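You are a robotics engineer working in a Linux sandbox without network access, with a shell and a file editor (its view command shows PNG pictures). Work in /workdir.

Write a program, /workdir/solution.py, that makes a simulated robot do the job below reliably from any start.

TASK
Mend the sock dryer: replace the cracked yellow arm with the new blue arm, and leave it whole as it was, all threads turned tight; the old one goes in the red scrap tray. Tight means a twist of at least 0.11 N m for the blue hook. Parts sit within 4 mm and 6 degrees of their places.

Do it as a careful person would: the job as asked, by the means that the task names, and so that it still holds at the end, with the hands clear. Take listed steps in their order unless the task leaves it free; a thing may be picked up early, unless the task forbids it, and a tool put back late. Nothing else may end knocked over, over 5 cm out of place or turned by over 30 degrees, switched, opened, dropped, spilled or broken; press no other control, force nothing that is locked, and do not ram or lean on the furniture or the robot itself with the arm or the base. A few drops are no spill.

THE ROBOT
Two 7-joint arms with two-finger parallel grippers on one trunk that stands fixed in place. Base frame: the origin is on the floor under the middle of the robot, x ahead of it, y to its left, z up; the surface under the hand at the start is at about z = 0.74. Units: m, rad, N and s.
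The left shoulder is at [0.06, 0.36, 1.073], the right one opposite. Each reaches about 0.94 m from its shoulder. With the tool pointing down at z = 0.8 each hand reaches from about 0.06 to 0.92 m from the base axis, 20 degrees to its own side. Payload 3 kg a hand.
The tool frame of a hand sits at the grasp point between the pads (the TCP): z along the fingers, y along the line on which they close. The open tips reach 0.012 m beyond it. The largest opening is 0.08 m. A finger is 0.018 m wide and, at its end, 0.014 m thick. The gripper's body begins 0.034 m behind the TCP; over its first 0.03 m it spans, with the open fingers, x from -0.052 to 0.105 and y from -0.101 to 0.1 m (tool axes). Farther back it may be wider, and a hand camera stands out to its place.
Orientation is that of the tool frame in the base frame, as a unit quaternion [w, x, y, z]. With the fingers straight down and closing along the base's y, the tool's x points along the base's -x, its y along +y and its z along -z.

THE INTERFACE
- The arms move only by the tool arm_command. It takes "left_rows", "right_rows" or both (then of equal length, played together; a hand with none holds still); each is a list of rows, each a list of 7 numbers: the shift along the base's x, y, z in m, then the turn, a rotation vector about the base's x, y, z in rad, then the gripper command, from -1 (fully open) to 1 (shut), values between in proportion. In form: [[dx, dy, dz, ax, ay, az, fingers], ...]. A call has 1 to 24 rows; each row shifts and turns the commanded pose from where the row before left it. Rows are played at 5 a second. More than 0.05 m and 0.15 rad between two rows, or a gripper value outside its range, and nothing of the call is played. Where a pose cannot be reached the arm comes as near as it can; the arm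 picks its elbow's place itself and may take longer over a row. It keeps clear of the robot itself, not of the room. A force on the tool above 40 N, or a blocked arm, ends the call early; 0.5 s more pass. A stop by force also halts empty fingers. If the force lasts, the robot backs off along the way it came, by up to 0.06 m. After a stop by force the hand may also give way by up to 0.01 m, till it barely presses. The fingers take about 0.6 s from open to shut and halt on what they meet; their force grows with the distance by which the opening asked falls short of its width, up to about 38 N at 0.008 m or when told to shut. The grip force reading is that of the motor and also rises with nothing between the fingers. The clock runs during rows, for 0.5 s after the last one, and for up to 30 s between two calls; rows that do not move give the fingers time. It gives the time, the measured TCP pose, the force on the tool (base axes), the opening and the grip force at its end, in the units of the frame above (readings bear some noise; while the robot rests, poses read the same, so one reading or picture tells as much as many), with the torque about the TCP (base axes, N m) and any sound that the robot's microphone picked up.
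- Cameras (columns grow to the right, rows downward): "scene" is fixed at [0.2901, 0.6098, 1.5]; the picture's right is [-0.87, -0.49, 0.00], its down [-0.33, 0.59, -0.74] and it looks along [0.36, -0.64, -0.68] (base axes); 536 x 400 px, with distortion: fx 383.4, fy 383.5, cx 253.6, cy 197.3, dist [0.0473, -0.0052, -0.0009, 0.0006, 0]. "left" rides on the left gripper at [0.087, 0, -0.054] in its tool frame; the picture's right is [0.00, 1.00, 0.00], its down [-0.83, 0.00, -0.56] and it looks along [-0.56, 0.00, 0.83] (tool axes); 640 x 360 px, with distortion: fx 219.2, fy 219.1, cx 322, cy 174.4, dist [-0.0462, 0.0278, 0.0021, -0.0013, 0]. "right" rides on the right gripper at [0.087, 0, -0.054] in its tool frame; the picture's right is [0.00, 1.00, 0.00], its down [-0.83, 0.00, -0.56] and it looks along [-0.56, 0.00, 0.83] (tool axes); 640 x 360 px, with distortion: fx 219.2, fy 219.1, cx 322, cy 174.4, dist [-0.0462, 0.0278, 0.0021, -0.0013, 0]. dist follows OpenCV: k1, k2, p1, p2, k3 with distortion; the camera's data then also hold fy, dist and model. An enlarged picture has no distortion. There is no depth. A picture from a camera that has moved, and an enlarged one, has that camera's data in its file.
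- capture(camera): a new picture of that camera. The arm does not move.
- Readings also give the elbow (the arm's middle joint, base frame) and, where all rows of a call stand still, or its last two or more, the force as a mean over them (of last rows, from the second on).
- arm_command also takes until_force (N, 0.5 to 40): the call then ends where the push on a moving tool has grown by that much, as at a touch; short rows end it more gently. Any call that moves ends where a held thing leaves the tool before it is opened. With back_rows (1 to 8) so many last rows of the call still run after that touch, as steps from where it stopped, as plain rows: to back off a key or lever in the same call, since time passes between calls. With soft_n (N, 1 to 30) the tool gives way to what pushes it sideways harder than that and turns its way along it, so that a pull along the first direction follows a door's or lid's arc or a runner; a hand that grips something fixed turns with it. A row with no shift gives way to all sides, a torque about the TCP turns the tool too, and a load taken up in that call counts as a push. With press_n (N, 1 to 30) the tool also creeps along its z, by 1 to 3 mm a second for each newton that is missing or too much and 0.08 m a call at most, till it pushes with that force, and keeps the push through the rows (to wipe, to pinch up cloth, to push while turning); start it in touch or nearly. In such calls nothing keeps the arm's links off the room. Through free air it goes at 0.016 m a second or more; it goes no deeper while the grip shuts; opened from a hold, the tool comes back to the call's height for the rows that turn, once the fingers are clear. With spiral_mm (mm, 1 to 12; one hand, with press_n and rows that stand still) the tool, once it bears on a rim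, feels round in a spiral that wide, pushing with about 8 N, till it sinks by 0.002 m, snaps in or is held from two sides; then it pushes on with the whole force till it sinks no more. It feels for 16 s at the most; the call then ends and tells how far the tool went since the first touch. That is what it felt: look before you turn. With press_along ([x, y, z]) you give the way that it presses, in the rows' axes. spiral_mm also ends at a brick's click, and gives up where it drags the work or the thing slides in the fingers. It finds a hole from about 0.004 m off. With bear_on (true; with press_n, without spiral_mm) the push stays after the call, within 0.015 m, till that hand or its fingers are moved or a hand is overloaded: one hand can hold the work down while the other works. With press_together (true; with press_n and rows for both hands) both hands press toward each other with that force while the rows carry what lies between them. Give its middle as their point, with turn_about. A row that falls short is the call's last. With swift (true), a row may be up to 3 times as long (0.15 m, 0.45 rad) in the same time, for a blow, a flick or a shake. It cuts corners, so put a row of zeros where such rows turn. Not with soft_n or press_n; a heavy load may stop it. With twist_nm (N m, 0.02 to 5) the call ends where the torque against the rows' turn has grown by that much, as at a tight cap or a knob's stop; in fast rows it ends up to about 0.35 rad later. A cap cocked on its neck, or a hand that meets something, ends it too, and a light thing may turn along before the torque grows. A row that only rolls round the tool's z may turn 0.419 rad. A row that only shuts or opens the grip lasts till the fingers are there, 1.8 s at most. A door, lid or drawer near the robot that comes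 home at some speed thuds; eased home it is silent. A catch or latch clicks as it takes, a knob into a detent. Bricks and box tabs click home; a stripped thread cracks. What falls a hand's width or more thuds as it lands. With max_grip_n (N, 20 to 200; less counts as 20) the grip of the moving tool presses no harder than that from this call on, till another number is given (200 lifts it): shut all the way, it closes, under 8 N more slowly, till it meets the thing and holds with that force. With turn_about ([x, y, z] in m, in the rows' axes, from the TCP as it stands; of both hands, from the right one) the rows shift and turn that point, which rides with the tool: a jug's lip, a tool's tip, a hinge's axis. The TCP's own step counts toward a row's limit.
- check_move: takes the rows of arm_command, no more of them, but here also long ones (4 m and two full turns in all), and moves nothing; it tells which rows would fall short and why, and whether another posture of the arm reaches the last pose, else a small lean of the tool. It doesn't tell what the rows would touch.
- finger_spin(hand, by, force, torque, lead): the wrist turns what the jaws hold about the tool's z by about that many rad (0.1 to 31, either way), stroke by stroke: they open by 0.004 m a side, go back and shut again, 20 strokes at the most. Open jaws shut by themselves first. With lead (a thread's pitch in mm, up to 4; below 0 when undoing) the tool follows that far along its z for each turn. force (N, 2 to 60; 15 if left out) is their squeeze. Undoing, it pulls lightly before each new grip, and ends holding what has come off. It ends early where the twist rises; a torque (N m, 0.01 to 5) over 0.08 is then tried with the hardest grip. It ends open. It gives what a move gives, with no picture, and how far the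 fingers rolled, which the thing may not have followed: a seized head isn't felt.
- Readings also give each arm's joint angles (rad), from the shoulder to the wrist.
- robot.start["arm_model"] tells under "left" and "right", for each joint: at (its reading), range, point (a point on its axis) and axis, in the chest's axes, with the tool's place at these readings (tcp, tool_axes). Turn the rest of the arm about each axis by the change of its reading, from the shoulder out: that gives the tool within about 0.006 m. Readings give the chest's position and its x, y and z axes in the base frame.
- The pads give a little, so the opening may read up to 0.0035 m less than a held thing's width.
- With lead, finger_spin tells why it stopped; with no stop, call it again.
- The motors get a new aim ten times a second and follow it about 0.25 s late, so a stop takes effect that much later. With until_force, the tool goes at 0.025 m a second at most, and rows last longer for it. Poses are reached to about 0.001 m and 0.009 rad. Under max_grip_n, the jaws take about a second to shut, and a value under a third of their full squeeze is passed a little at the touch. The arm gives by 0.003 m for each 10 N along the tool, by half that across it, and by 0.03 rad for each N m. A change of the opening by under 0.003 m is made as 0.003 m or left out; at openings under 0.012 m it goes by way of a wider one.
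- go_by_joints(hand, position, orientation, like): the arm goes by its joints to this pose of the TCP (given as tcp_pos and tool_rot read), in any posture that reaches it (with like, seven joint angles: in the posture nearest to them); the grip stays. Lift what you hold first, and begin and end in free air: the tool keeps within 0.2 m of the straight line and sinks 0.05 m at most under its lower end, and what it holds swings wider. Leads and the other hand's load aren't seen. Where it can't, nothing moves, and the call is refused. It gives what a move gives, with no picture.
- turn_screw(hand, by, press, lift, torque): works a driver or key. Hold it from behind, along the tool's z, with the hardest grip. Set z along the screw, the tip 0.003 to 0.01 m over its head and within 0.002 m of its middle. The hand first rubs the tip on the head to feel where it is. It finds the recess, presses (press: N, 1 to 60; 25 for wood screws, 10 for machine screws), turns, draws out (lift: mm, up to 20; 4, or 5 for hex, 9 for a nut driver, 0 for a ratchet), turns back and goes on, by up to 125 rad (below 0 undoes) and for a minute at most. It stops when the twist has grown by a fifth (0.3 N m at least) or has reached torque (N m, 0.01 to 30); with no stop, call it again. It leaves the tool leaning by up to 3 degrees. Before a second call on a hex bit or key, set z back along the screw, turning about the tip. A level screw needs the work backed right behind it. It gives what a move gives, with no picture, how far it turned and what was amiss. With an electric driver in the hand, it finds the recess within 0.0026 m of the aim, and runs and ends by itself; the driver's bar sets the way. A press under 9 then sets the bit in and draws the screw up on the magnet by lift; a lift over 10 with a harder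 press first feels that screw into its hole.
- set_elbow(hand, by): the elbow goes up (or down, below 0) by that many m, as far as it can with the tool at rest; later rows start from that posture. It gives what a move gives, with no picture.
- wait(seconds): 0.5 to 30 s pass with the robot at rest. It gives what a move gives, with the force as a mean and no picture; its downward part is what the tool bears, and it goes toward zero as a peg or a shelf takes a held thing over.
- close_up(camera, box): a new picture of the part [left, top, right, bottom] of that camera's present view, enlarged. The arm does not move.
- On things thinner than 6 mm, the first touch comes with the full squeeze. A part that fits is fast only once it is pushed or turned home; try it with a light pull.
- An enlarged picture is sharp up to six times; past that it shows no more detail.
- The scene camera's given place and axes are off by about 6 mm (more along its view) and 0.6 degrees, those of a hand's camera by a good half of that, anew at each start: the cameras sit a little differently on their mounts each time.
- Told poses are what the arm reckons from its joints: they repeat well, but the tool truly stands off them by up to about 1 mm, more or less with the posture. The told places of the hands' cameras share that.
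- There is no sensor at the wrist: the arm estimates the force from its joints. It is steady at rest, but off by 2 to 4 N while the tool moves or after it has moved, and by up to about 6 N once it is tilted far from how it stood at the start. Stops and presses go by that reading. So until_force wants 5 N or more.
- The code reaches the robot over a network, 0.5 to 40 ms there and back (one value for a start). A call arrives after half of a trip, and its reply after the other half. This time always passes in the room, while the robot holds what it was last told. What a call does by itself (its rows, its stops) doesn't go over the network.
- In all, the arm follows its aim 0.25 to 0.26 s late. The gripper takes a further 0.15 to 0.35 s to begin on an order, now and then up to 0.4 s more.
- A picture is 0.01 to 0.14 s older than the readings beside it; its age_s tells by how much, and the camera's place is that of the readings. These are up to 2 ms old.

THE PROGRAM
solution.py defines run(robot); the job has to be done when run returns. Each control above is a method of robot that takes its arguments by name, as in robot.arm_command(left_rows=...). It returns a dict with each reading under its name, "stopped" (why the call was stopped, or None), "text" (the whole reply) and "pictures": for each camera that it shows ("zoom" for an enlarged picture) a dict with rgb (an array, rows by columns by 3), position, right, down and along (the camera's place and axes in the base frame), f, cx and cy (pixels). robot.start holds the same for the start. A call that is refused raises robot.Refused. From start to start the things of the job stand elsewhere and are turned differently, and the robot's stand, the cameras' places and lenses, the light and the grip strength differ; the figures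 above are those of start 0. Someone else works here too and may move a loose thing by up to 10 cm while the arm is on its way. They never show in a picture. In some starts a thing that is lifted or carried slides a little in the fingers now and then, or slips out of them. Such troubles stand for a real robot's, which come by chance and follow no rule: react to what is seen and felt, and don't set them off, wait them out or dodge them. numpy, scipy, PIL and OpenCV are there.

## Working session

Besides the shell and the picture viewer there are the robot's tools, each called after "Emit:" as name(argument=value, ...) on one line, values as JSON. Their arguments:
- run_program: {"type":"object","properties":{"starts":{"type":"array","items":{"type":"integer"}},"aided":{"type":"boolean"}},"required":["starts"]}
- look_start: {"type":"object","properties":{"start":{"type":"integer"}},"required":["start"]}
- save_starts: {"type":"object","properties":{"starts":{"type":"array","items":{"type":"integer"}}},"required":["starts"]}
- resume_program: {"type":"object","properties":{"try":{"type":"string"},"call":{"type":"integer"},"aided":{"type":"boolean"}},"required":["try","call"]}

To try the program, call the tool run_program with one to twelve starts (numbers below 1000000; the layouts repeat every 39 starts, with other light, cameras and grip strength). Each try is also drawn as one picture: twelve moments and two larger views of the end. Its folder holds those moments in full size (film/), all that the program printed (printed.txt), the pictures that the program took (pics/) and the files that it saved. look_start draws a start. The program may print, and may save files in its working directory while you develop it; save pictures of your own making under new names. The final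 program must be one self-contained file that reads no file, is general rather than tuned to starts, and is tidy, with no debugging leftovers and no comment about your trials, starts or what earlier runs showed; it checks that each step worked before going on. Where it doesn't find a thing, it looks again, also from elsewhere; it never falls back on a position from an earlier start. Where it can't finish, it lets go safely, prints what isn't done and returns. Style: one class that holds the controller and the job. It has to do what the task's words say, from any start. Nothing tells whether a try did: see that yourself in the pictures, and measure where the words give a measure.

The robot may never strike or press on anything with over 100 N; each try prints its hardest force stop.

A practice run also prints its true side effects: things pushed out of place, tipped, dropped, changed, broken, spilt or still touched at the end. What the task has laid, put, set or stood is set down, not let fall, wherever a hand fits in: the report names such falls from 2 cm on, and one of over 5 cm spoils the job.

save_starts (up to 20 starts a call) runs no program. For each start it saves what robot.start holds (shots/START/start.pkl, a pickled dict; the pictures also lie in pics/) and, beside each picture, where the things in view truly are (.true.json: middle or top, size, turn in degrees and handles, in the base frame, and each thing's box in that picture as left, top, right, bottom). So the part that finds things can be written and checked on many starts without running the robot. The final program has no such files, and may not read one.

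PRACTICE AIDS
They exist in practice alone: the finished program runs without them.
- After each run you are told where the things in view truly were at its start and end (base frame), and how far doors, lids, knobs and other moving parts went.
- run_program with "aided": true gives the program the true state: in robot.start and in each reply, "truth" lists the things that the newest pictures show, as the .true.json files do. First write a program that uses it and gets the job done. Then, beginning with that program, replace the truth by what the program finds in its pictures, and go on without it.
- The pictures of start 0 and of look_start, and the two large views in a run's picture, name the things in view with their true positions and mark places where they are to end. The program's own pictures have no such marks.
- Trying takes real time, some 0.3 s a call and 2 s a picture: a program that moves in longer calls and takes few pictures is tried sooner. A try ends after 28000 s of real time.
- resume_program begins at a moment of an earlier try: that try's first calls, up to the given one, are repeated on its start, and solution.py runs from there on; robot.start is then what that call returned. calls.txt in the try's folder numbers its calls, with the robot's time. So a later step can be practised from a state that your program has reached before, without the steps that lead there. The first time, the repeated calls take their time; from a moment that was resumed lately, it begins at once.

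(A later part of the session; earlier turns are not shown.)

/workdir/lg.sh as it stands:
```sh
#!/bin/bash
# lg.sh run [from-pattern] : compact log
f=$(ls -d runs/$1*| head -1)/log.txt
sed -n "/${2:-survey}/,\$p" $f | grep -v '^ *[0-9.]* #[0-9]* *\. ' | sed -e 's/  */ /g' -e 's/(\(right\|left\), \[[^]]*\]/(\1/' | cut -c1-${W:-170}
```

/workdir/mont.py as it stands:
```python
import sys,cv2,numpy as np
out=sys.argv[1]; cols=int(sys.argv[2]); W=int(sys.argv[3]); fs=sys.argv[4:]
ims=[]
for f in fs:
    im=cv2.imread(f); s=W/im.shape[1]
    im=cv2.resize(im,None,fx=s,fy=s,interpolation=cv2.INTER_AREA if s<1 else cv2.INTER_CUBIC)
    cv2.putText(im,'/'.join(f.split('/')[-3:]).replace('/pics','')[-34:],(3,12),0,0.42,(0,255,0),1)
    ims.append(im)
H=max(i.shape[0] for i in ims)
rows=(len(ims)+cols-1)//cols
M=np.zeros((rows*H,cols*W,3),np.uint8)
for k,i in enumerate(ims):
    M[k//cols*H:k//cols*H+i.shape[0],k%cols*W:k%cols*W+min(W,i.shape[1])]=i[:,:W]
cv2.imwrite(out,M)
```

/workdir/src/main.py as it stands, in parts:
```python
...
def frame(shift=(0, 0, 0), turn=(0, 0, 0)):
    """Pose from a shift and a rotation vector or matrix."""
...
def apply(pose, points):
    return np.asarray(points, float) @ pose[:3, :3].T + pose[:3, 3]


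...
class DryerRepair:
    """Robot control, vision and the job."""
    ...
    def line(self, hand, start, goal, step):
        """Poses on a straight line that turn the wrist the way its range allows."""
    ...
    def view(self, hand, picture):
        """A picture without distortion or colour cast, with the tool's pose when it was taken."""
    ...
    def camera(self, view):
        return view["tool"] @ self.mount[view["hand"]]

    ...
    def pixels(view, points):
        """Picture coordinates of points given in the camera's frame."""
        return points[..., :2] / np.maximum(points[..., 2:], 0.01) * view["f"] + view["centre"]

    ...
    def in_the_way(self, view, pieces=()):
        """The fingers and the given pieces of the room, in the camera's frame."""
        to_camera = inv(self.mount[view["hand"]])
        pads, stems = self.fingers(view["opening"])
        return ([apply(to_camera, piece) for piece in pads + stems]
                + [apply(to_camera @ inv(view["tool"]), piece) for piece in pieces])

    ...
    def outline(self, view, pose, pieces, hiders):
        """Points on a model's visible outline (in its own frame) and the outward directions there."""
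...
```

```bash
cd /workdir && W=150 ./lg.sh 026_start0 | grep -v 'regrip\|is_fast' | head -230
```

```text
 0.0 #0 > survey()
 0.0 #0 > calibrate(left)
 6.9 #4 TRUTH blue arm [0.68, -0.145, 0.785] -90.0 1
 6.9 #4 TRUTH blue arm [0.762, -0.097, 0.785] -30.0 1
 6.9 #4 TRUTH blue arm [0.762, -0.003, 0.785] 30.0 1
 6.9 #4 TRUTH blue arm [0.68, 0.044, 0.785] 90.0 1
 6.9 #4 TRUTH blue arm [0.673, -0.38, 0.797] 0.0 0
 6.9 #4 TRUTH blue arm [0.598, -0.097, 0.785] -150.0 1
 6.9 #4 TRUTH hub lid [0.68, -0.05, 0.83] -90.0 0
 6.9 #4 TRUTH blue hook [0.68, -0.05, 0.882] -90.0 0
 6.9 #4 TRUTH cracked yellow arm [0.598, -0.003, 0.785] 150.0 1
 6.9 #4 TRUTH red scrap tray [0.68, 0.29, 0.755] -90.0 0
 10.8 #8 TRUTH leaflet [1.025, -0.155, 0.873] -97.0 0
 14.7 #13 mount left [1.0 -1.5 -2.3 | -0.0 -0.0 0.1] dryer [679.8 -50.6 819.6 | 150.0 0.0 -0.0]
 14.7 #13 > calibrate(right)
 29.6 #26 mount right [0.6 1.7 -2.0 | 0.4 0.2 -0.0] dryer [680.0 -50.1 820.7 | 150.0 0.0 0.0]
 29.6 #26 > locate(right, hook)
 32.3 #28 < glance() = ([680.3 -50.1 838.7 | 89.9 0.2 0.2], 0.9833) 
 32.3 #28 < is_aside() = False 
 32.3 #28 > take_off(hook)
 32.3 #28 > fetch(hook, <function DryerRepair.take_off.<locals>.aim at 0x7f100d303c40>, right)
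 32.3 #28 < choose_grip() = (right, ([0.0 0.0 78.0 | 180.0 0.0 180.0], 0.0080)) 
 32.3 #28 > pick_up(right, hook, ([0.0 0.0 78.0 | 180.0 0.0 180.0], 0.0080))
 36.8 #31 < examine() = ([679.4 -49.7 838.9 | 90.1 0.2 0.0], 0.9412) 
 41.3 #37 < settle(right) = None tcp [679.7 -49.5 947.1 | 90.3 0.1 0.2] F[0.3, -0.3, -0.1] M[0.05, 0.1, 0.03] op 0.03
 43.9 #38 < feel(right) = 0.0007 tcp [679.8 -48.8 916.8 | 90.3 0.5 -0.2] F[1.7, -1.8, 0.9] M[0.19, 0.2, 0.03] op 0.03
 45.4 #39 < fetch = right 
 45.4 #39 > unscrew(right)
 46.9 #40 < turn_hook(right, 1.2477, 0.2500) = None tcp [679.0 -49.8 917.1 | 161.7 0.5 -0.1] F[-0.7, -2.0, 3.2] M[0.09, 0.33, 0.11] op 0.007
 59.1 #47 < turn_hook(right, 3.1330, 0.2500) = None tcp [679.5 -50.0 918.0 | 161.5 -0.2 -0.1] F[-1.9, -2.1, 1.8] M[-0.04, 0.14, 0.0] op 0.007
 71.4 #54 < turn_hook(right, 3.1292, 0.2500) = None tcp [679.8 -49.8 918.6 | 161.8 -0.1 -0.3] F[0.3, -0.1, 3.5] M[0.22, 0.12, -0.07] op 0.007
 83.1 #61 < turn_hook(right, 3.1396, 0.2500) = None tcp [680.0 -50.1 918.7 | 161.6 0.2 0.1] F[0.3, -2.0, 3.7] M[-0.05, -0.02, -0.03] op 0.007
 95.0 #68 < turn_hook(right, 3.1348, 0.2500) = None tcp [679.6 -49.9 919.8 | 162.2 0.1 -0.1] F[0.4, 3.5, 2.9] M[-0.04, 0.28, -0.05] op 0.007
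 106.3 #75 < turn_hook(right, 3.1276, 0.2500) = None tcp [680.0 -49.9 919.5 | 161.9 0.1 -0.0] F[2.3, -3.0, -2.2] M[-0.01, -0.06, -0.11] op 0.007
 118.2 #82 < turn_hook(right, 3.1252, 0.2500) = None tcp [680.1 -50.0 921.2 | 161.9 0.1 -0.1] F[2.3, 0.8, 1.6] M[-0.13, 0.2, -0.02] op 0.007
 130.4 #89 < turn_hook(right, 3.1416, 0.2500) = None tcp [680.3 -50.1 921.6 | 162.1 -0.2 -0.1] F[6.8, -0.6, 1.4] M[-0.06, 0.0, -0.1] op 0.007
 142.7 #96 < turn_hook(right, 3.1209, 0.2500) = None tcp [679.8 -49.7 922.1 | 161.8 0.1 0.1] F[-0.1, -1.9, -1.9] M[0.33, 0.04, -0.01] op 0.007
 145.8 #98 < feel(right, 15) = 0.0011 tcp [680.6 -49.6 945.2 | 161.6 0.2 -0.0] F[1.7, -1.1, -1.4] M[-0.01, 0.21, -0.11] op 0.007
 145.8 #98 > put_aside(right, right)
 145.8 #98 < free_place() = [538.1 -255.7 739.7 | 60.0 0.0 0.0] 
 150.1 #102 TRUTH blue hook [0.537, -0.256, 0.915] -120.0 1
 150.1 #102 > put_down(right)
 150.1 #103 TRUTH blue hook [0.538, -0.256, 0.915] -120.0 1
 150.1 #103 < examine() = ([537.7 -254.9 871.6 | 60.2 -0.7 0.4], 0.9192) 
 150.1 #103 grip change(tool frame) [0.1 -0.3 0.1 | -0.1 -0.6 -0.1] now [537.7 -254.9 871.6 | 60.2 -0.7 0.4]
 151.7 #105 STOP stopped in row 13 (right hand): the force on the tool changed by as much as was asked; the
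 154.8 #106 STOP stopped in row 2 (right hand): the force on the tool changed by as much as was asked; the 
 155.7 #106 < feel(right, 5) = 0.0076 tcp [537.7 -255.6 817.7 | 60.1 0.5 -0.4] F[1.6, -0.3, 0.8] M[0.13, 0.16, 0.05] op 0.007
 158.8 #108 < let_go(right) = None tcp [537.9 -254.8 867.8 | 60.1 0.8 -0.2] F[1.5, 0.4, -1.1] M[0.08, 0.16, -0.13] op 0.023
 158.8 #108 > locate(right, hook)
 162.7 #111 TRUTH blue hook [0.537, -0.256, 0.783] -120.0 0
 162.7 #111 < glance() = ([536.8 -256.1 739.2 | 60.2 0.1 -0.1], 0.8776) 
 162.7 #111 < is_aside() = True 
 162.7 #111 > locate(right, lid)
 164.8 #113 < glance() = ([680.0 -49.5 820.9 | 150.0 -0.0 0.0], 1.0000) 
 164.8 #113 < is_aside() = False 
 164.8 #113 > take_off(lid)
 164.8 #113 > fetch(lid, <function DryerRepair.take_off.<locals>.aim at 0x7f0ff8b698a0>, right)
 164.8 #113 < choose_grip() = (right, ([0.0 0.0 19.5 | 112.5 0.0 180.0], 0.0320)) 
 164.8 #113 > pick_up(right, lid, ([0.0 0.0 19.5 | 112.5 0.0 180.0], 0.0320))
 172.4 #119 < settle(right) = None tcp [679.9 -50.1 870.5 | 82.6 -0.2 -0.1] F[1.0, 0.8, -2.0] M[-0.02, 0.1, -0.06] op 0.054
 174.9 #120 < feel(right) = 0.0005 tcp [679.9 -50.0 839.7 | 82.1 0.2 -0.2] F[1.6, -0.6, 1.2] M[0.21, 0.16, 0.07] op 0.054
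 180.3 #122 < feel(right, 15) = 0.0005 tcp [679.7 -50.3 885.0 | 82.1 0.3 -0.0] F[3.4, -0.1, -0.2] M[0.13, 0.44, -0.24] op 0.0305
 180.3 #122 < fetch = right 
 180.3 #122 > put_aside(right, right)
 180.3 #122 < free_place() = [538.1 -565.7 739.7 | 90.0 0.0 0.0] 
 184.7 #126 TRUTH blue arm [0.68, -0.145, 0.784] -90.0 1
 184.7 #126 TRUTH blue arm [0.762, -0.097, 0.784] -30.0 1
 184.7 #126 TRUTH blue arm [0.762, -0.003, 0.784] 30.0 1
 184.7 #126 TRUTH blue arm [0.68, 0.044, 0.784] 90.0 1
 184.7 #126 TRUTH blue arm [0.598, -0.097, 0.784] -150.0 1
 184.7 #126 TRUTH hub lid [0.539, -0.565, 0.94] -150.0 0
 184.7 #126 TRUTH cracked yellow arm [0.598, -0.003, 0.784] 150.0 1
 184.7 #126 > put_down(right)
 184.7 #127 < examine() = ([539.2 -564.5 931.8 | 89.9 0.1 0.3], 0.9778) 
 184.7 #127 grip change(tool frame) [-0.3 0.0 -1.5 | -0.0 0.4 -0.1] now [539.2 -564.5 931.8 | 89.9 0.1 0.3]
 186.5 #129 STOP stopped in row 12 (right hand): the force on the tool changed by as much as was asked; the
 189.4 #130 STOP stopped in row 3 (right hand): the force on the tool changed by as much as was asked; the 
 190.6 #130 < feel(right, 5) = 0.0095 tcp [538.6 -566.0 758.8 | 22.5 -0.2 -0.2] F[1.3, 1.5, -0.4] M[-0.14, 0.09, -0.06] op 0.0305
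 193.7 #132 < let_go(right) = None tcp [537.6 -566.2 808.4 | 22.5 -0.2 -0.2] F[0.0, -0.6, 0.4] M[0.11, -0.03, -0.14] op 0.0465
 193.7 #132 > locate(right, lid)
 197.7 #135 TRUTH hub lid [0.538, -0.567, 0.749] -150.0 0
 197.7 #135 < glance() = ([538.0 -567.2 741.0 | 90.1 -0.0 -0.1], 1.0000) 
 197.7 #135 < is_aside() = True 
 197.7 #135 > locate(right, old arm)
 200.8 #137 < glance() = ([666.3 -41.3 820.9 | 150.5 1.4 -0.0], 0.7273) 
 200.8 #137 > locate(right, tray)
 203.5 #139 < glance() = ([677.8 286.4 742.0 | 0.2 0.4 2.0], 0.7850) 
 203.5 #139 < is_scrapped() = False 
 203.5 #139 > scrap(old arm)
 203.5 #139 > fetch(old arm, <bound method DryerRepair.tray_place of <<run_path>.DryerRepair object at 0x7f0ff8f7da90>>, left)
 203.5 #139 < choose_grip() = (left, ([114.0 0.0 -7.0 | -0.0 0.0 180.0], 0.0100)) 
 207.7 #140 > pick_up(left, old arm, ([114.0 0.0 -7.0 | -0.0 0.0 180.0], 0.0100))
 213.5 #144 < examine() = ([663.4 -41.8 820.9 | 149.7 1.3 0.1], 0.8081) 
 217.9 #150 < settle(left) = None tcp [564.5 16.3 841.2 | -30.4 -1.2 -0.0] F[0.6, -0.3, -1.5] M[0.11, -0.06, -0.01] op 0.0319
 220.5 #151 < feel(left) = 0.0007 tcp [565.7 15.3 811.7 | -30.3 -1.2 -0.0] F[1.3, 0.4, -2.4] M[-0.07, 0.12, -0.06] op 0.0319
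 225.3 #153 < feel(left, 15) = 0.0004 tcp [565.9 15.7 856.7 | -30.3 -1.2 -0.0] F[2.7, -0.2, -0.9] M[-0.04, 0.3, -0.15] op 0.0101
 225.3 #153 < fetch = left 
 229.7 #157 TRUTH cracked yellow arm [0.674, 0.24, 0.909] -180.0 23
 229.7 #157 < glance() = ([679.8 288.5 742.0 | -0.1 0.3 1.9], 0.5155) 
 229.7 #157 > put_down(left)
 229.7 #158 TRUTH cracked yellow arm [0.674, 0.241, 0.909] -180.0 23
 229.7 #158 < examine() = ([757.3 240.6 905.2 | -179.9 -25.9 0.4], 0.9643) 
 229.7 #158 grip change(tool frame) [-1.0 -0.0 0.4 | -0.1 2.4 0.1] now [757.3 240.6 905.2 | -179.9 -25.9 0.4]
 231.5 #160 STOP stopped in row 13 (left hand): the force on the tool changed by as much as was asked; the 
 234.7 #161 STOP stopped in row 2 (left hand): the force on the tool changed by as much as was asked; the c
 235.7 #161 < feel(left, 5) = 0.0046 tcp [651.1 241.2 815.2 | 0.0 21.1 0.2] F[1.5, -0.1, 1.2] M[0.06, 0.17, -0.14] op 0.0101
 245.3 #165 < tip_over(left) = None tcp [650.4 312.9 835.0 | -0.2 0.1 -0.2] F[1.2, -0.8, -0.7] M[-0.03, 0.24, -0.14] op 0.028
 245.3 #165 > locate(left, old arm)
 247.8 #168 TRUTH cracked yellow arm [0.675, 0.266, 0.749] 177.0 90
 247.8 #168 < glance() = ([752.5 295.6 751.0 | 176.5 0.1 89.9], 0.6180) 
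 247.8 #168 > locate(left, tray)
 249.0 #170 < glance() = ([677.4 289.1 741.1 | 0.2 0.6 1.8], 0.7217) 
 249.0 #170 < is_scrapped() = True 
 249.0 #170 > locate(right, new arm)
 255.0 #173 < glance() = ([592.0 -380.3 832.0 | 0.1 0.0 -0.0], 0.9153) 
 255.0 #173 < is_fitted() = False 
 255.0 #173 > fit_part(new arm)
 255.0 #173 > fetch(new arm, <function DryerRepair.fetch_for.<locals>.aim at 0x7f0ff8f96980>, right)
 255.0 #173 < choose_grip() = (right, ([77.0 0.0 -7.0 | -0.0 0.0 180.0], 0.0100)) 
 255.0 #173 > pick_up(right, new arm, ([77.0 0.0 -7.0 | -0.0 0.0 180.0], 0.0100))
 263.1 #177 < examine() = ([594.4 -380.1 832.0 | 0.1 -0.1 -0.0], 0.9597) 
 267.7 #183 < settle(right) = None tcp [671.2 -380.1 855.4 | -180.0 0.5 0.2] F[1.3, 0.3, -1.7] M[0.14, 0.26, -0.04] op 0.0316
 270.2 #184 < feel(right) = 0.0007 tcp [671.4 -380.5 824.6 | 180.0 -0.2 0.0] F[0.9, -0.6, 0.0] M[0.06, 0.21, 0.14] op 0.0316
 275.1 #186 < feel(right, 15) = 0.0010 tcp [671.3 -379.9 870.4 | 180.0 -0.2 0.0] F[-0.7, 1.1, 0.7] M[0.02, 0.05, -0.21] op 0.0101
 275.1 #186 < fetch = right 
 275.1 #186 > let_in(right, 0.0380, 0.0030)
 284.2 #190 TRUTH blue arm [0.598, -0.003, 0.884] 150.0 0
 284.2 #190 < examine() = ([667.1 -42.4 917.7 | 150.2 -0.5 -0.1], 0.8788) 
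 284.2 #190 grip change(tool frame) [-0.9 -0.2 1.8 | -0.1 0.6 -0.0] now [667.1 -42.4 917.7 | 150.2 -0.5 -0.1]
 285.1 #192 TRUTH blue arm [0.597, -0.003, 0.848] 150.0 1
 285.1 #192 dryer [681.5 -50.8 820.7 | 149.9 0.0 0.0] change [-1.7 -0.1 -0.0 | -0.1 -0.0 -0.0]
 286.7 #194 < settle(right, [-0.078 -0.0001 -0.0044]) = None tcp [600.1 -3.8 863.4 | -29.9 -0.9 -0.1] F[1.8, -0.1, 0.6] M[0.06, 0.22, 0.08] op 0.0101
 286.7 #195 STOP stopped in row 14 (right hand): the force on the tool changed by as much as was asked; the
 290.0 #196 STOP stopped in row 5 (right hand): the force on the tool changed by as much as was asked; the 
 291.4 #197 STOP stopped in row 2 (right hand): the force on the tool changed by as much as was asked; the 
 292.6 #197 < feel(right, 6) = 0.0028 tcp [599.9 -3.0 814.7 | -30.0 -0.9 -0.1] F[-2.0, 0.9, -0.4] M[0.02, 0.16, -0.15] op 0.0101
 295.8 #199 < let_go(right) = None tcp [600.3 -3.5 864.4 | -29.9 -0.9 -0.1] F[2.1, -2.4, 0.1] M[0.32, 0.27, -0.09] op 0.026
 295.8 #199 > locate(right, new arm)
 300.1 #202 TRUTH blue arm [0.598, -0.003, 0.785] 150.0 1
 300.1 #202 < glance() = ([665.6 -41.6 820.4 | 150.7 -0.0 0.1], 0.8929) 
 300.1 #203 < examine() = ([664.4 -42.3 823.1 | 149.5 2.0 -0.8], 0.8089) 
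 300.1 #203 < is_fitted() = True 
 300.1 #203 > locate(right, lid)
 303.3 #205 < glance() = ([538.0 -567.0 740.8 | 90.3 -0.1 0.0], 1.0000) 
 303.3 #205 < is_fitted() = False 
 303.3 #205 > fit_part(lid)
 303.3 #205 > fetch(lid, <function DryerRepair.fetch_for.<locals>.aim at 0x7f0ff8bca840>, right)
 303.3 #205 < choose_grip() = (right, ([0.0 0.0 19.5 | 112.5 0.0 180.0], 0.0320)) 
 303.3 #205 > pick_up(right, lid, ([0.0 0.0 19.5 | 112.5 0.0 180.0], 0.0320))
 309.7 #209 < examine() = ([537.6 -566.5 740.7 | 90.3 -0.0 0.3], 0.8595) 
 314.1 #215 < settle(right) = None tcp [537.4 -566.3 789.3 | 22.5 0.5 -0.0] F[1.4, -0.4, -0.7] M[0.15, 0.13, 0.04] op 0.054
 316.7 #216 < feel(right) = 0.0013 tcp [538.0 -565.7 761.2 | 23.0 0.4 -0.0] F[-0.3, -0.7, -0.4] M[0.16, -0.03, 0.2] op 0.054
 320.1 #218 < feel(right, 15) = 0.0004 tcp [538.2 -566.3 776.4 | 23.0 0.1 0.0] F[3.3, 0.2, -1.3] M[0.0, 0.38, -0.16] op 0.0305
 320.1 #218 < fetch = right 
 320.1 #218 > let_in(right, 0.0330, 0.0030)
 326.9 #222 TRUTH hub lid [0.682, -0.05, 0.921] -91.0 0
 326.9 #222 < examine() = ([681.5 -49.8 913.0 | 149.8 -0.4 -0.2], 0.9453) 
 326.9 #222 grip change(tool frame) [-0.2 0.4 0.1 | -0.0 -0.2 -0.2] now [681.5 -49.8 913.0 | 149.8 -0.4 -0.2]
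 327.8 #224 TRUTH hub lid [0.682, -0.051, 0.887] -91.0 0
 327.8 #224 dryer [680.2 -49.1 820.7 | 149.9 0.0 0.0] change [2.0 -0.9 -0.0 | 0.0 0.0 0.0]
 328.6 #225 < settle(right, [0.0001 0.0004 0.0205]) = None tcp [680.6 -48.7 884.2 | 82.8 0.1 -0.2] F[1.5, 2.1, -2.2] M[-0.13, 0.18, 0.08] op 0.0305
 328.6 #226 STOP stopped in row 6 (right hand): the force on the tool changed by as much as was asked; the 
 330.4 #227 STOP stopped in row 11 (right hand): the force on the tool changed by as much as was asked; the
 333.2 #228 STOP stopped in row 2 (right hand): the force on the tool changed by as much as was asked; the 
 334.3 #228 < feel(right, 6) = 0.0042 tcp [680.6 -49.1 842.4 | 82.7 0.1 -0.4] F[2.1, -0.6, 2.7] M[0.26, 0.27, 0.01] op 0.0305
 337.9 #230 < let_go(right) = None tcp [680.3 -48.8 893.3 | 82.7 0.1 -0.4] F[0.3, -0.1, -0.1] M[0.03, -0.02, -0.13] op 0.0465
 337.9 #230 > locate(right, lid)
 341.4 #233 TRUTH hub lid [0.681, -0.05, 0.83] -91.0 0
 341.4 #233 < glance() = ([679.6 -50.0 822.0 | 150.2 0.2 -0.1], 1.0000) 
 341.4 #234 < examine() = ([679.8 -49.5 822.3 | 150.2 -0.1 0.1], 0.9688) 
 341.4 #234 < is_fitted() = True 
 341.4 #234 > locate(right, hook)
 343.6 #236 < glance() = ([537.1 -256.2 739.1 | 60.2 0.0 0.0], 0.7843) 
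 343.6 #236 < is_fitted() = False 
 343.6 #236 > fit_hook(hook)
 343.6 #236 > fetch(hook, <function DryerRepair.fetch_for.<locals>.aim at 0x7f0ff8bca840>, right)
 343.6 #236 < choose_grip() = (right, ([0.0 0.0 78.0 | 180.0 0.0 180.0], 0.0080)) 
 343.6 #236 > pick_up(right, hook, ([0.0 0.0 78.0 | 180.0 0.0 180.0], 0.0080))
 348.6 #240 < examine() = ([537.3 -255.6 740.0 | 60.2 0.3 0.1], 0.8698) 
 352.3 #245 < settle(right) = None tcp [537.8 -255.0 848.2 | 60.0 0.2 0.3] F[1.0, -0.8, -1.5] M[0.11, 0.16, -0.03] op 0.0305
 354.8 #246 < feel(right) = 0.0005 tcp [537.1 -255.2 817.9 | 60.3 0.4 0.1] F[1.4, 0.9, -0.2] M[0.06, 0.15, 0.05] op 0.0305
 359.7 #248 < feel(right, 15) = 0.0003 tcp [537.4 -255.3 863.0 | 60.3 0.4 0.1] F[1.4, -0.2, -1.4] M[0.19, 0.19, -0.18] op 0.007
 359.7 #248 < fetch = right 
 359.7 #248 > let_in(right, 0.0100, 0.0030)
 363.5 #251 TRUTH blue hook [0.681, -0.049, 0.957] -75.0 1
 363.5 #251 < examine() = ([680.4 -47.7 914.3 | 105.2 -0.8 -0.5], 0.8586) 
 363.5 #251 grip change(tool frame) [0.5 0.1 -0.4 | 0.0 -0.8 0.2] now [680.4 -47.7 914.3 | 105.2 -0.8 -0.5]
 364.5 #253 TRUTH blue hook [0.681, -0.05, 0.921] -74.0 0
 364.5 #253 dryer [679.8 -49.6 820.7 | 149.9 0.0 0.0] change [0.0 0.6 0.0 | 0.0 0.0 0.0]
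 368.9 #259 < settle(right, [-0.0009 -0.0002 0.0776]) = None tcp [680.8 -48.3 941.3 | 105.7 0.9 0.6] F[1.0, 1.6, -0.6] M[-0.14, 0.11, 0.07] op 0.007
 368.9 #260 STOP stopped in row 8 (right hand): the force on the tool changed by as much as was asked; the 
 371.1 #261 STOP stopped in row 2 (right hand): the force on the tool changed by as much as was asked; the 
 372.1 #261 < feel(right, 6) = 0.0041 tcp [679.9 -49.7 922.1 | 105.7 0.9 0.6] F[0.8, 0.3, -1.4] M[0.04, 0.17, 0.06] op 0.007
 372.1 #261 > start_thread(right)
 374.9 #262 < turn_hook(right, -2.1658, 0.2000) = None tcp [680.1 -50.1 921.5 | -18.4 0.9 0.6] F[-2.7, -6.2, 6.5] M[0.14, 0.23, 0.01] op 0.007
 376.7 #264 > screw_on(right)
 386.8 #269 < turn_hook(right, -3.1373, 0.2500) = None tcp [680.6 -49.9 920.2 | -18.5 -0.4 -0.1] F[2.0, -1.6, -1.2] M[0.02, 0.21, -0.04] op 0.007
 396.8 #274 < turn_hook(right, -3.1377, 0.2500) = None tcp [680.1 -50.0 919.3 | -18.9 -0.1 -0.1] F[1.9, -1.3, 1.0] M[0.01, 0.13, 0.05] op 0.007
 406.8 #279 < turn_hook(right, -3.1353, 0.2500) = None tcp [680.3 -50.1 918.8 | -18.9 -0.1 -0.3] F[1.6, -1.9, 1.3] M[0.1, 0.03, 0.04] op 0.007
 417.0 #284 < turn_hook(right, -3.1244, 0.2500) = None tcp [679.2 -49.8 918.8 | -18.6 -0.2 -0.3] F[-2.9, -0.5, -0.2] M[0.19, 0.18, 0.0] op 0.007
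 427.3 #289 < turn_hook(right, -3.1337, 0.2500) = None tcp [679.7 -49.8 917.8 | -18.6 0.2 0.1] F[1.1, 1.0, -0.4] M[0.0, 0.07, -0.06] op 0.007
 436.9 #294 < turn_hook(right, -3.1291, 0.2500) = None tcp [680.2 -50.0 917.6 | -18.6 -0.1 -0.1] F[3.3, -2.6, -0.2] M[0.18, 0.12, 0.03] op 0.007
 454.1 #300 < turn_hook(right, -3.1274, 0.0700) = None tcp [680.3 -49.9 916.2 | -18.6 -0.2 0.2] F[5.5, 3.9, 1.5] M[-0.05, 0.31, 0.05] op 0.007
 461.2 #305 STOP stopped in row 18 (right hand): the torque grew by the amount asked; the commanded pose is
 465.9 #305 < turn_hook(right, -3.1295, 0.0700) = stopped in row 18 (right hand): the torque grew by the amount asked; the commanded pose is now the m
 465.9 #305 > tighten(right)
 467.0 #306 < twist(right) = 0.1300 tcp [679.9 -49.8 917.0 | 93.3 -0.2 -0.3] F[0.6, -0.4, 0.3] M[0.4, 0.18, 0.13] op 0.007
 467.9 #307 < turn_hook(right, -0.0350, 0.0200) = None tcp [679.9 -49.8 917.0 | 92.1 -0.2 -0.3] F[1.4, -0.3, -0.5] M[0.03, 0.21, 0.35] op 0.007
 469.1 #308 < twist(right) = 0.3600 tcp [679.9 -49.8 917.0 | 91.9 -0.2 -0.3] F[1.5, -0.6, -0.5] M[0.36, 0.3, 0.36] op 0.007
 470.0 #309 < turn_hook(right, -0.0350, 0.0200) = None tcp [679.9 -49.8 917.0 | 90.2 -0.2 -0.3] F[0.4, 0.4, 0.6] M[0.25, 0.12, 0.39] op 0.007
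 471.1 #310 < twist(right) = 0.3900 tcp [679.9 -49.8 917.0 | 90.0 -0.2 -0.3] F[0.2, 0.4, 0.5] M[0.05, 0.07, 0.39] op 0.007
 472.0 #311 < turn_hook(right, -0.0350, 0.0200) = None tcp [679.9 -49.8 917.0 | 88.2 -0.1 -0.2] F[-1.0, -0.8, -0.1] M[0.34, -0.04, 0.48] op 0.0073
 473.2 #312 < twist(right) = 0.2900 tcp [679.9 -49.8 917.0 | 88.1 -0.1 -0.2] F[-0.9, -0.8, -0.1] M[0.16, -0.08, 0.29] op 0.0073
 474.1 #313 < turn_hook(right, -0.0350, 0.0200) = None tcp [679.9 -49.8 917.0 | 86.3 -0.1 -0.2] F[-0.7, -1.7, 0.6] M[0.38, -0.06, 0.54] op 0.0073
 475.2 #314 < twist(right) = 0.3500 tcp [679.9 -49.8 917.0 | 86.2 -0.1 -0.2] F[-0.8, -1.3, 0.7] M[0.06, -0.15, 0.35] op 0.0073
 476.1 #315 < turn_hook(right, -0.0350, 0.0200) = None tcp [679.9 -49.8 917.0 | 84.6 -0.1 -0.2] F[-0.4, -1.3, 0.1] M[0.01, -0.1, 0.46] op 0.0073
 477.3 #316 < twist(right) = 0.4700 tcp [679.9 -49.8 917.0 | 84.4 -0.1 -0.2] F[-0.7, -0.8, 0.2] M[-0.06, -0.14, 0.47] op 0.0073
 478.2 #317 < turn_hook(right, -0.0350, 0.0200) = None tcp [679.9 -49.8 917.0 | 82.5 -0.1 -0.2] F[2.4, -3.1, -0.2] M[0.41, 0.12, 0.51] op 0.0073
 479.3 #318 < twist(right) = 0.2900 tcp [679.9 -49.8 917.0 | 82.5 -0.1 -0.2] F[2.4, -2.7, -0.2] M[0.19, 0.08, 0.29] op 0.0073
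 480.2 #319 < turn_hook(right, -0.0350, 0.0200) = None tcp [679.9 -49.8 917.0 | 80.6 -0.1 -0.2] F[2.7, -4.0, -0.4] M[0.5, 0.24, 0.71] op 0.0073
 481.4 #320 < twist(right) = 0.5000 tcp [679.9 -49.8 917.0 | 80.4 -0.1 -0.2] F[3.0, -3.9, -0.2] M[0.44, 0.23, 0.5] op 0.0073
 482.3 #321 < turn_hook(right, -0.0350, 0.0200) = None tcp [679.9 -49.7 917.0 | 78.8 -0.0 -0.2] F[1.9, -2.6, -0.7] M[0.49, 0.17, 0.75] op 0.0076
 483.4 #322 < twist(right) = 0.6400 tcp [679.9 -49.8 916.9 | 78.7 -0.0 -0.2] F[2.1, -1.8, -0.7] M[0.05, 0.08, 0.64] op 0.0076
 486.1 #324 < twist(right) = -0.0300 tcp [679.9 -49.8 916.9 | 77.2 -0.0 -0.2] F[0.3, -2.1, 0.5] M[0.28, -0.02, -0.03] op 0.0297
 487.6 #325 < tighten = True 
 487.6 #325 > locate(right, hook)
 489.9 #327 TRUTH blue hook [0.68, -0.05, 0.882] -98.0 0
 489.9 #327 < glance() = ([680.4 -50.0 838.7 | 80.9 0.2 0.1], 0.9474) 
 489.9 #328 < examine() = ([679.6 -49.8 839.4 | 81.9 0.1 0.2], 0.9606) 
```

View /workdir/runs/026_start0/film.png

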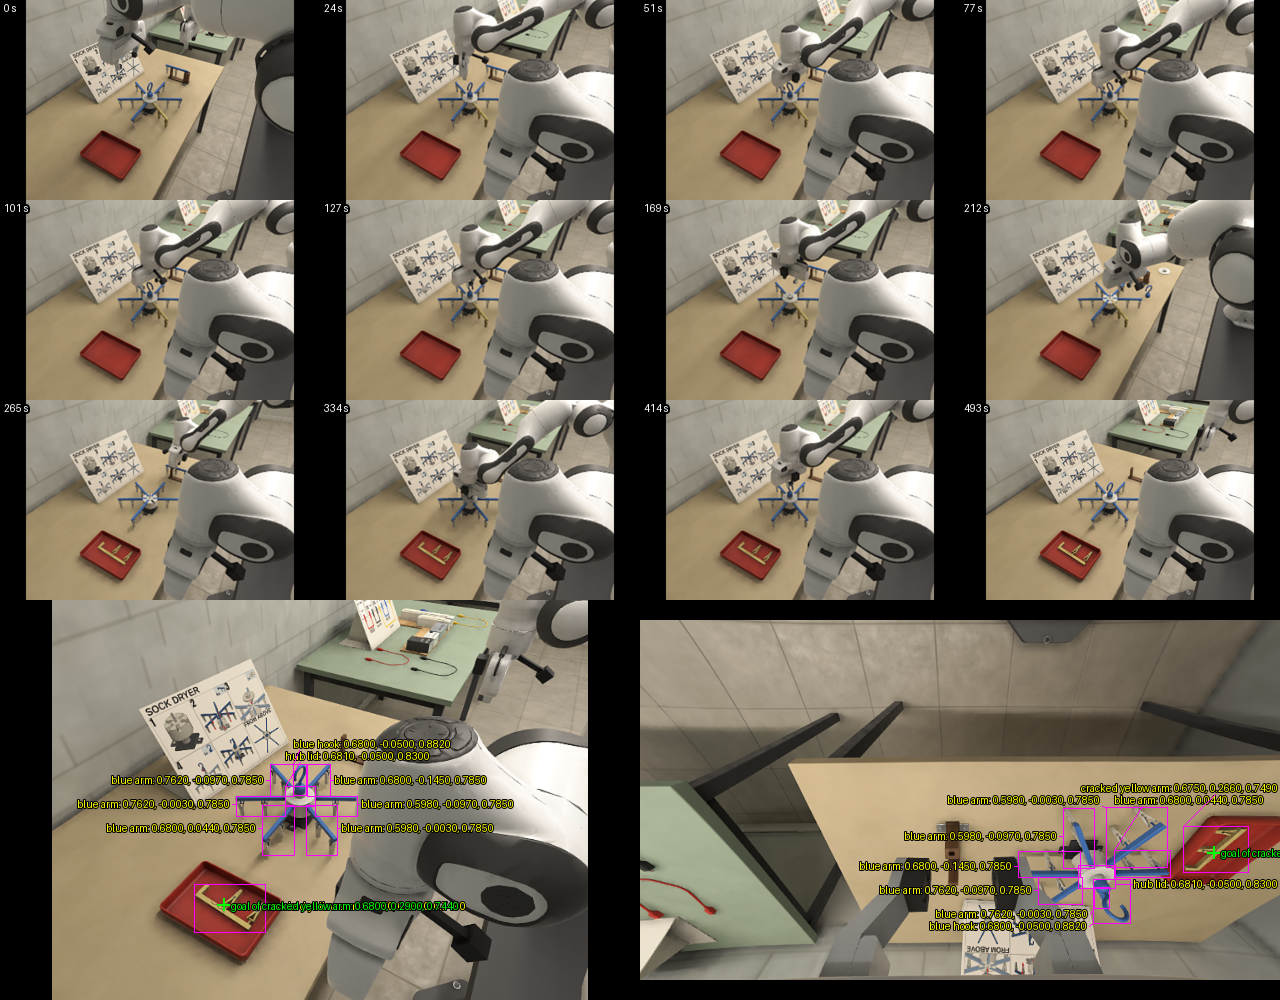

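```bash
cd /workdir && ls runs/026_start0 | grep -E 'fit_(137|139|157|168|170)'; python3 mont.py m.png 2 640 $(ls runs/026_start0/fit_137* | head -1) $(ls runs/026_start0/fit_139* | head -1) $(ls runs/026_start0/fit_157* | head -1) $(ls runs/026_start0/fit_168* | head -2) $(ls runs/026_start0/fit_170* | head -1)
```

```text
fit_137_038.jpg
fit_137_039.jpg
fit_137_040.jpg
fit_137_041.jpg
fit_139_042.jpg
fit_139_043.jpg
fit_139_044.jpg
fit_139_045.jpg
fit_157_047.jpg
fit_157_048.jpg
fit_157_049.jpg
fit_157_050.jpg
fit_168_052.jpg
fit_168_053.jpg
fit_168_054.jpg
fit_168_055.jpg
fit_170_056.jpg
fit_170_057.jpg
fit_170_058.jpg
fit_170_059.jpg
```

View /workdir/m.png

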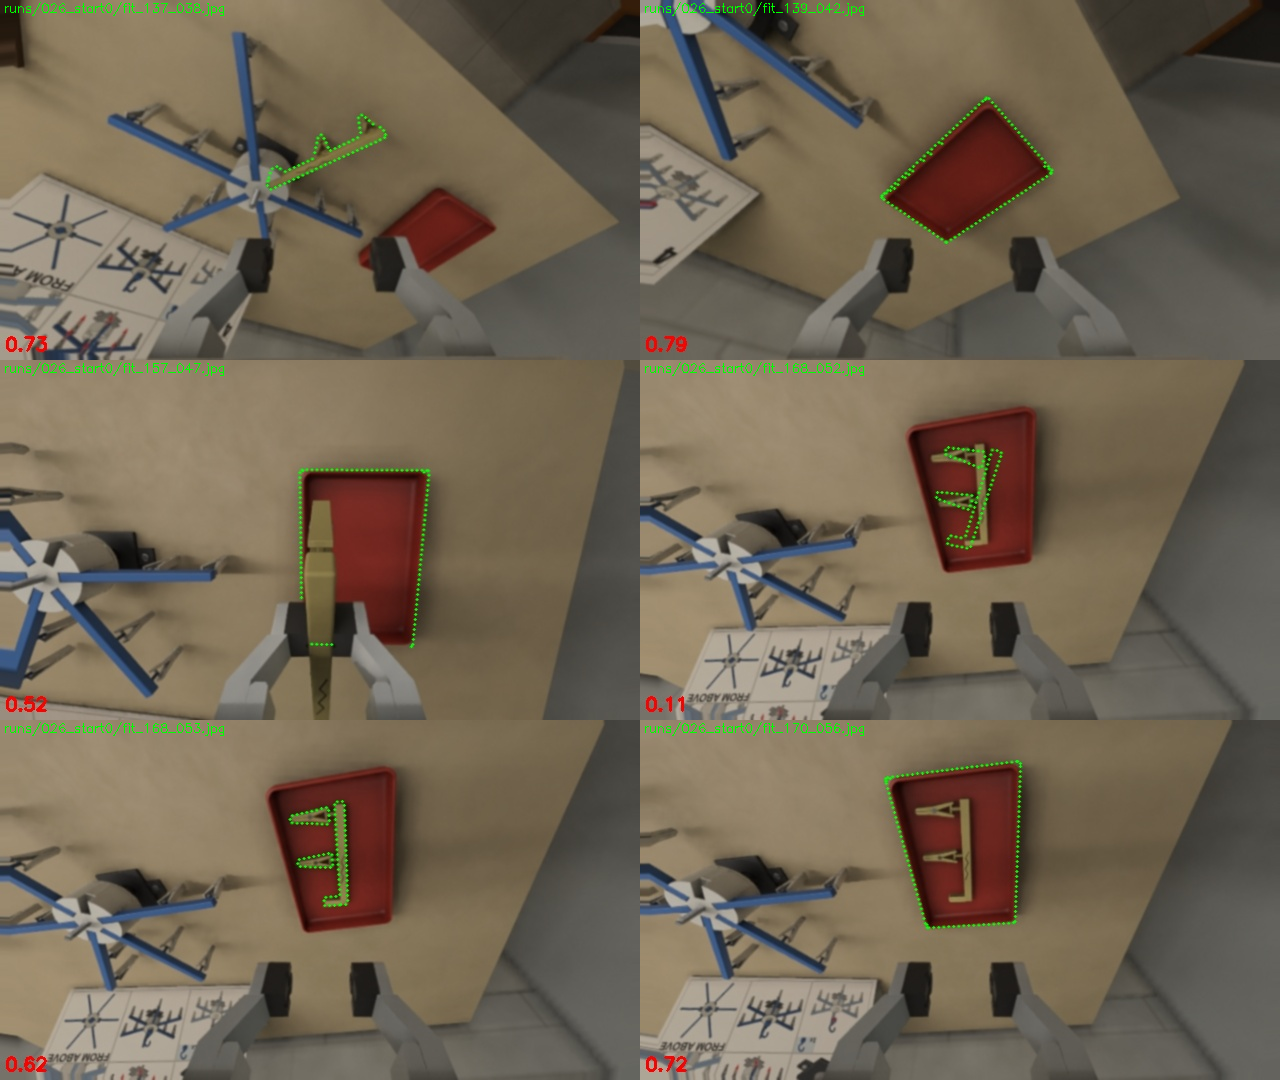

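```bash
cd /workdir && ls runs/026_start0/pics | head -100 | tr '\n' ' '; ls shots | tr '\n' ' '; cat runs/026_start0/pics/$(ls runs/026_start0/pics | grep json | sed -n 25p); cat t1.py; sed -n 160,175p runs/026_start0/calls.txt | cut -c1-200
```

```text
000_left.json 000_left.png 000_right.json 000_right.png 000_scene.json 000_scene.png 005_left.json 005_left.png 006_zoom.json 006_zoom.png 010_left.json 010_left.png 011_zoom.json 011_zoom.png 014_left.json 014_left.png 015_zoom.json 015_zoom.png 020_right.json 020_right.png 021_zoom.json 021_zoom.png 025_right.json 025_right.png 026_zoom.json 026_zoom.png 030_right.json 030_right.png 031_zoom.json 031_zoom.png 033_right.json 033_right.png 037_zoom.json 037_zoom.png 124_right.json 124_right.png 125_zoom.json 125_zoom.png 135_right.json 135_right.png 137_right.json 137_right.png 152_right.json 152_right.png 153_zoom.json 153_zoom.png 162_right.json 162_right.png 165_right.json 165_right.png 167_right.json 167_right.png 173_zoom.json 173_zoom.png 187_left.json 187_left.png 188_zoom.json 188_zoom.png 199_left.json 199_left.png 201_left.json 201_left.png 205_right.json 205_right.png 209_zoom.json 209_zoom.png 224_zoom.json 224_zoom.png 226_zoom.json 226_zoom.png 237_right.json 237_right.png 238_zoom.json 238_zoom.png 240_right.json 240_right.png 244_zoom.json 244_zoom.png 258_zoom.json 258_zoom.png 260_zoom.json 260_zoom.png 270_right.json 270_right.png 271_zoom.json 271_zoom.png 273_right.json 273_right.png 277_zoom.json 277_zoom.png 289_zoom.json 289_zoom.png 291_zoom.json 291_zoom.png 371_right.json 371_right.png 372_zoom.json 372_zoom.png 0 1 10 11 12 13 14 15 16 17 18 19 2 20 21 22 23 24 25 26 27 28 29 3 30 31 32 33 34 35 36 37 38 39 4 5 6 7 8 9 {"position": [0.4862, -0.0796, 1.0426], "right": [-0.5525, 0.8335, 0.0014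], "down": [0.6905, 0.4567, 0.5608], "along": [0.4669, 0.3108, -0.828], "f": 219.2, "cx": 322.0, "cy": 174.4, "fy": 219.1, "dist": [-0.0462, 0.0278, 0.0021, -0.0013, 0], "model": "radial", "age_s": 0.03}import pickle,sys,time,json,numpy as np
sys.path.insert(0,'src')
from main import *
np.set_printoptions(precision=1,suppress=True,linewidth=200)
class R: pass
for s in range(40):
    r=R(); r.start=pickle.load(open(f'shots/{s}/start.pkl','rb'))
    H=np.array([t for c in ('scene','left','right') for t in json.load(open(f'shots/{s}/pics/000_{c}.true.json'))['things'] if t['name']=='hub lid'][0]['centre'])
    t=time.time(); j=DryerRepair(r)
    for h in ('right','left'): j.note(j.view(h,r.start['pictures'][h]))
    f=lambda T,p,y,per=2*np.pi:'None' if T is None else f"{(T[:2,3]-H[:2]-p)*1000} {np.degrees(wrap(heading(T)-np.radians(y),per)):.0f}"
    print(s,'D',f(j.dryer.get('left'),(0,0),150),'S',f(j.rack,(-.0855,-.33),0),'T',f(j.pose.get('tray'),(0,.34),0,np.pi),round(time.time()-t,1))
160 234.7 s arm_command
161 235.7 s arm_command
162 237.2 s arm_command
163 242.7 s arm_command
164 243.4 s arm_command
165 245.3 s arm_command
166 246.9 s arm_command
167 247.8 s arm_command
168 247.8 s capture
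169 249.0 s arm_command
170 249.0 s capture
171 251.8 s go_by_joints
172 255.0 s go_by_joints
173 255.0 s capture
174 256.6 s arm_command
175 261.6 s go_by_joints
```

```bash
cd /workdir && cat > off.py <<'E'
"""offline helpers: a job object from a saved start, views from saved pictures"""
import pickle,sys,json,numpy as np,cv2,importlib
sys.path.insert(0,'src')
from main import *
np.set_printoptions(precision=4,suppress=True,linewidth=200)
class R: pass
def P(T):
    return 'None' if T is None else f"[{T[0,3]*1e3:.1f} {T[1,3]*1e3:.1f} {T[2,3]*1e3:.1f} | {' '.join('%.1f'%v for v in Rotation.from_matrix(T[:3,:3]).as_euler('ZYX',degrees=True))}]"
def U(x,y,z,a,b,c): return frame(np.array([x,y,z])/1e3,Rotation.from_euler('ZYX',[a,b,c],degrees=True).as_matrix())
def job(s):
    r=R(); r.start=pickle.load(open(f'shots/{s}/start.pkl','rb')); return DryerRepair(r)
def pic(path):
    p=json.load(open(path+'.json')); p['rgb']=cv2.imread(path+'.png')[...,::-1].copy(); return p
def draw(j,view,pose,pieces,hiders=(),k=1):
    im=np.clip(view['rgb'],0,255).astype(np.uint8).copy()
    im=cv2.resize(im,None,fx=k,fy=k,interpolation=cv2.INTER_CUBIC)
    T=inv(j.camera(view))@pose
    pts,_=j.outline(view,T,pieces,j.in_the_way(view,hiders))
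    for u in j.pixels(view,apply(T,pts)): cv2.circle(im,tuple(int(v) for v in ((u+.5)*k-.5)*8),8,(0,255,0),-1,cv2.LINE_AA,3)
    return im[...,::-1]
E
cat > /tmp/a.py <<'E'
from off import *
j=job(0); j.mount['left']=j.told_mount['left']@U(1.0,-1.5,-2.3,0,0,.1); j.mount['right']=j.told_mount['right']@U(.6,1.7,-2.0,.4,.2,0)
d='runs/026_start0/pics/'
v=j.view('left',pic(d+'199_left'))
pose=U(752.5,295.6,751.0,176.5,0.1,89.9)
# rectified picture of the arm's side plane
cell=0.00025
xs,zs=np.meshgrid(np.arange(-.02,.18,cell),np.arange(.015,-.09,-cell))
pts=apply(inv(j.camera(v))@pose,np.dstack([xs,0*xs+0.004,zs]))
fl=np.float32(j.pixels(v,pts)); im=cv2.remap(v['rgb'],fl[...,0],fl[...,1],cv2.INTER_CUBIC)
im=np.clip(im*1.4,0,255).astype(np.uint8)
for x in np.arange(0,.18,.01): cv2.line(im,(int((x+.02)/cell),0),(int((x+.02)/cell),8),(255,255,255))
for z in np.arange(0,.09,.01): cv2.line(im,(0,int((z+.015)/cell)),(8,int((z+.015)/cell)),(255,255,255))
cv2.imwrite('m.png',im[...,::-1])
E
PYTHONPATH=. python3 /tmp/a.py; python3 mont.py m2.png 2 640 runs/026_start0/pics/173_zoom.png runs/026_start0/pics/188_zoom.png runs/026_start0/pics/209_zoom.png runs/026_start0/pics/238_zoom.png
```

```text
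Traceback (most recent call last):
  File "/tmp/a.py", line 1, in <module>
    from off import *
  File "/workdir/off.py", line 2, in <module>
    import pickle,sys,json,numpy as np,cv2,importlib
ModuleNotFoundError: No module named 'cv2'
```

View /workdir/m.png

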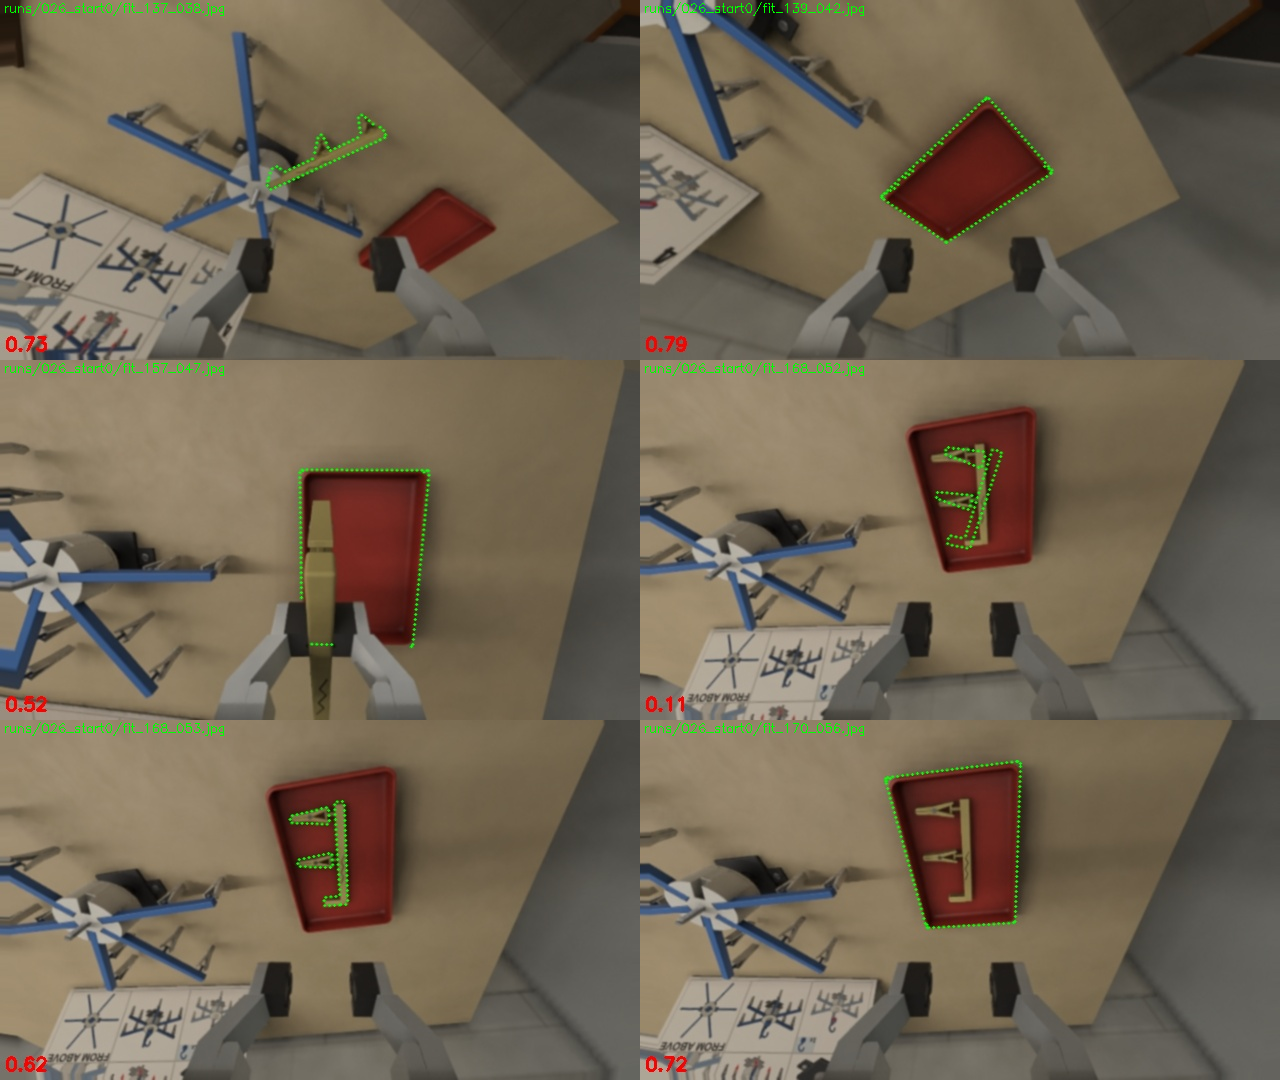

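View /workdir/m2.png

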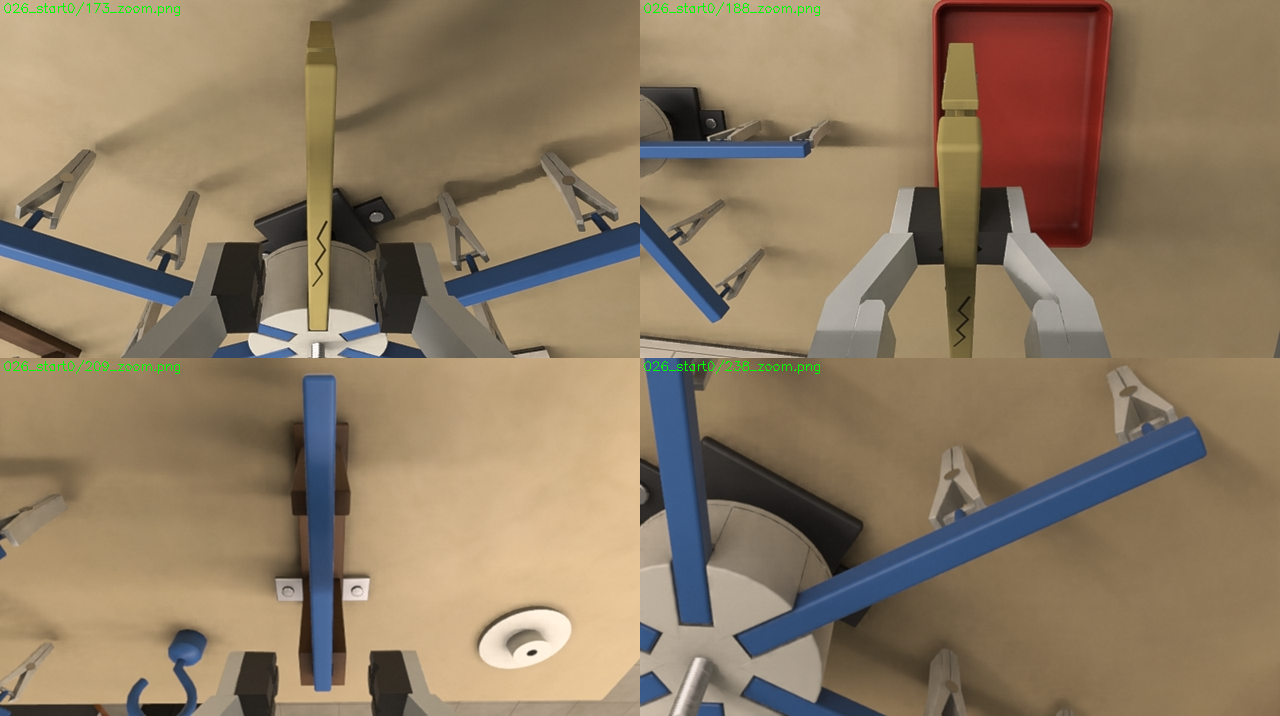

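```bash
cd /workdir && cat > py <<'E'
#!/bin/bash
cd /workdir; PYTHONPATH=$PYTHONPATH:/workdir exec python3 "$@"
E
chmod +x py; ./py /tmp/a.py
```

```text
(no output)
```

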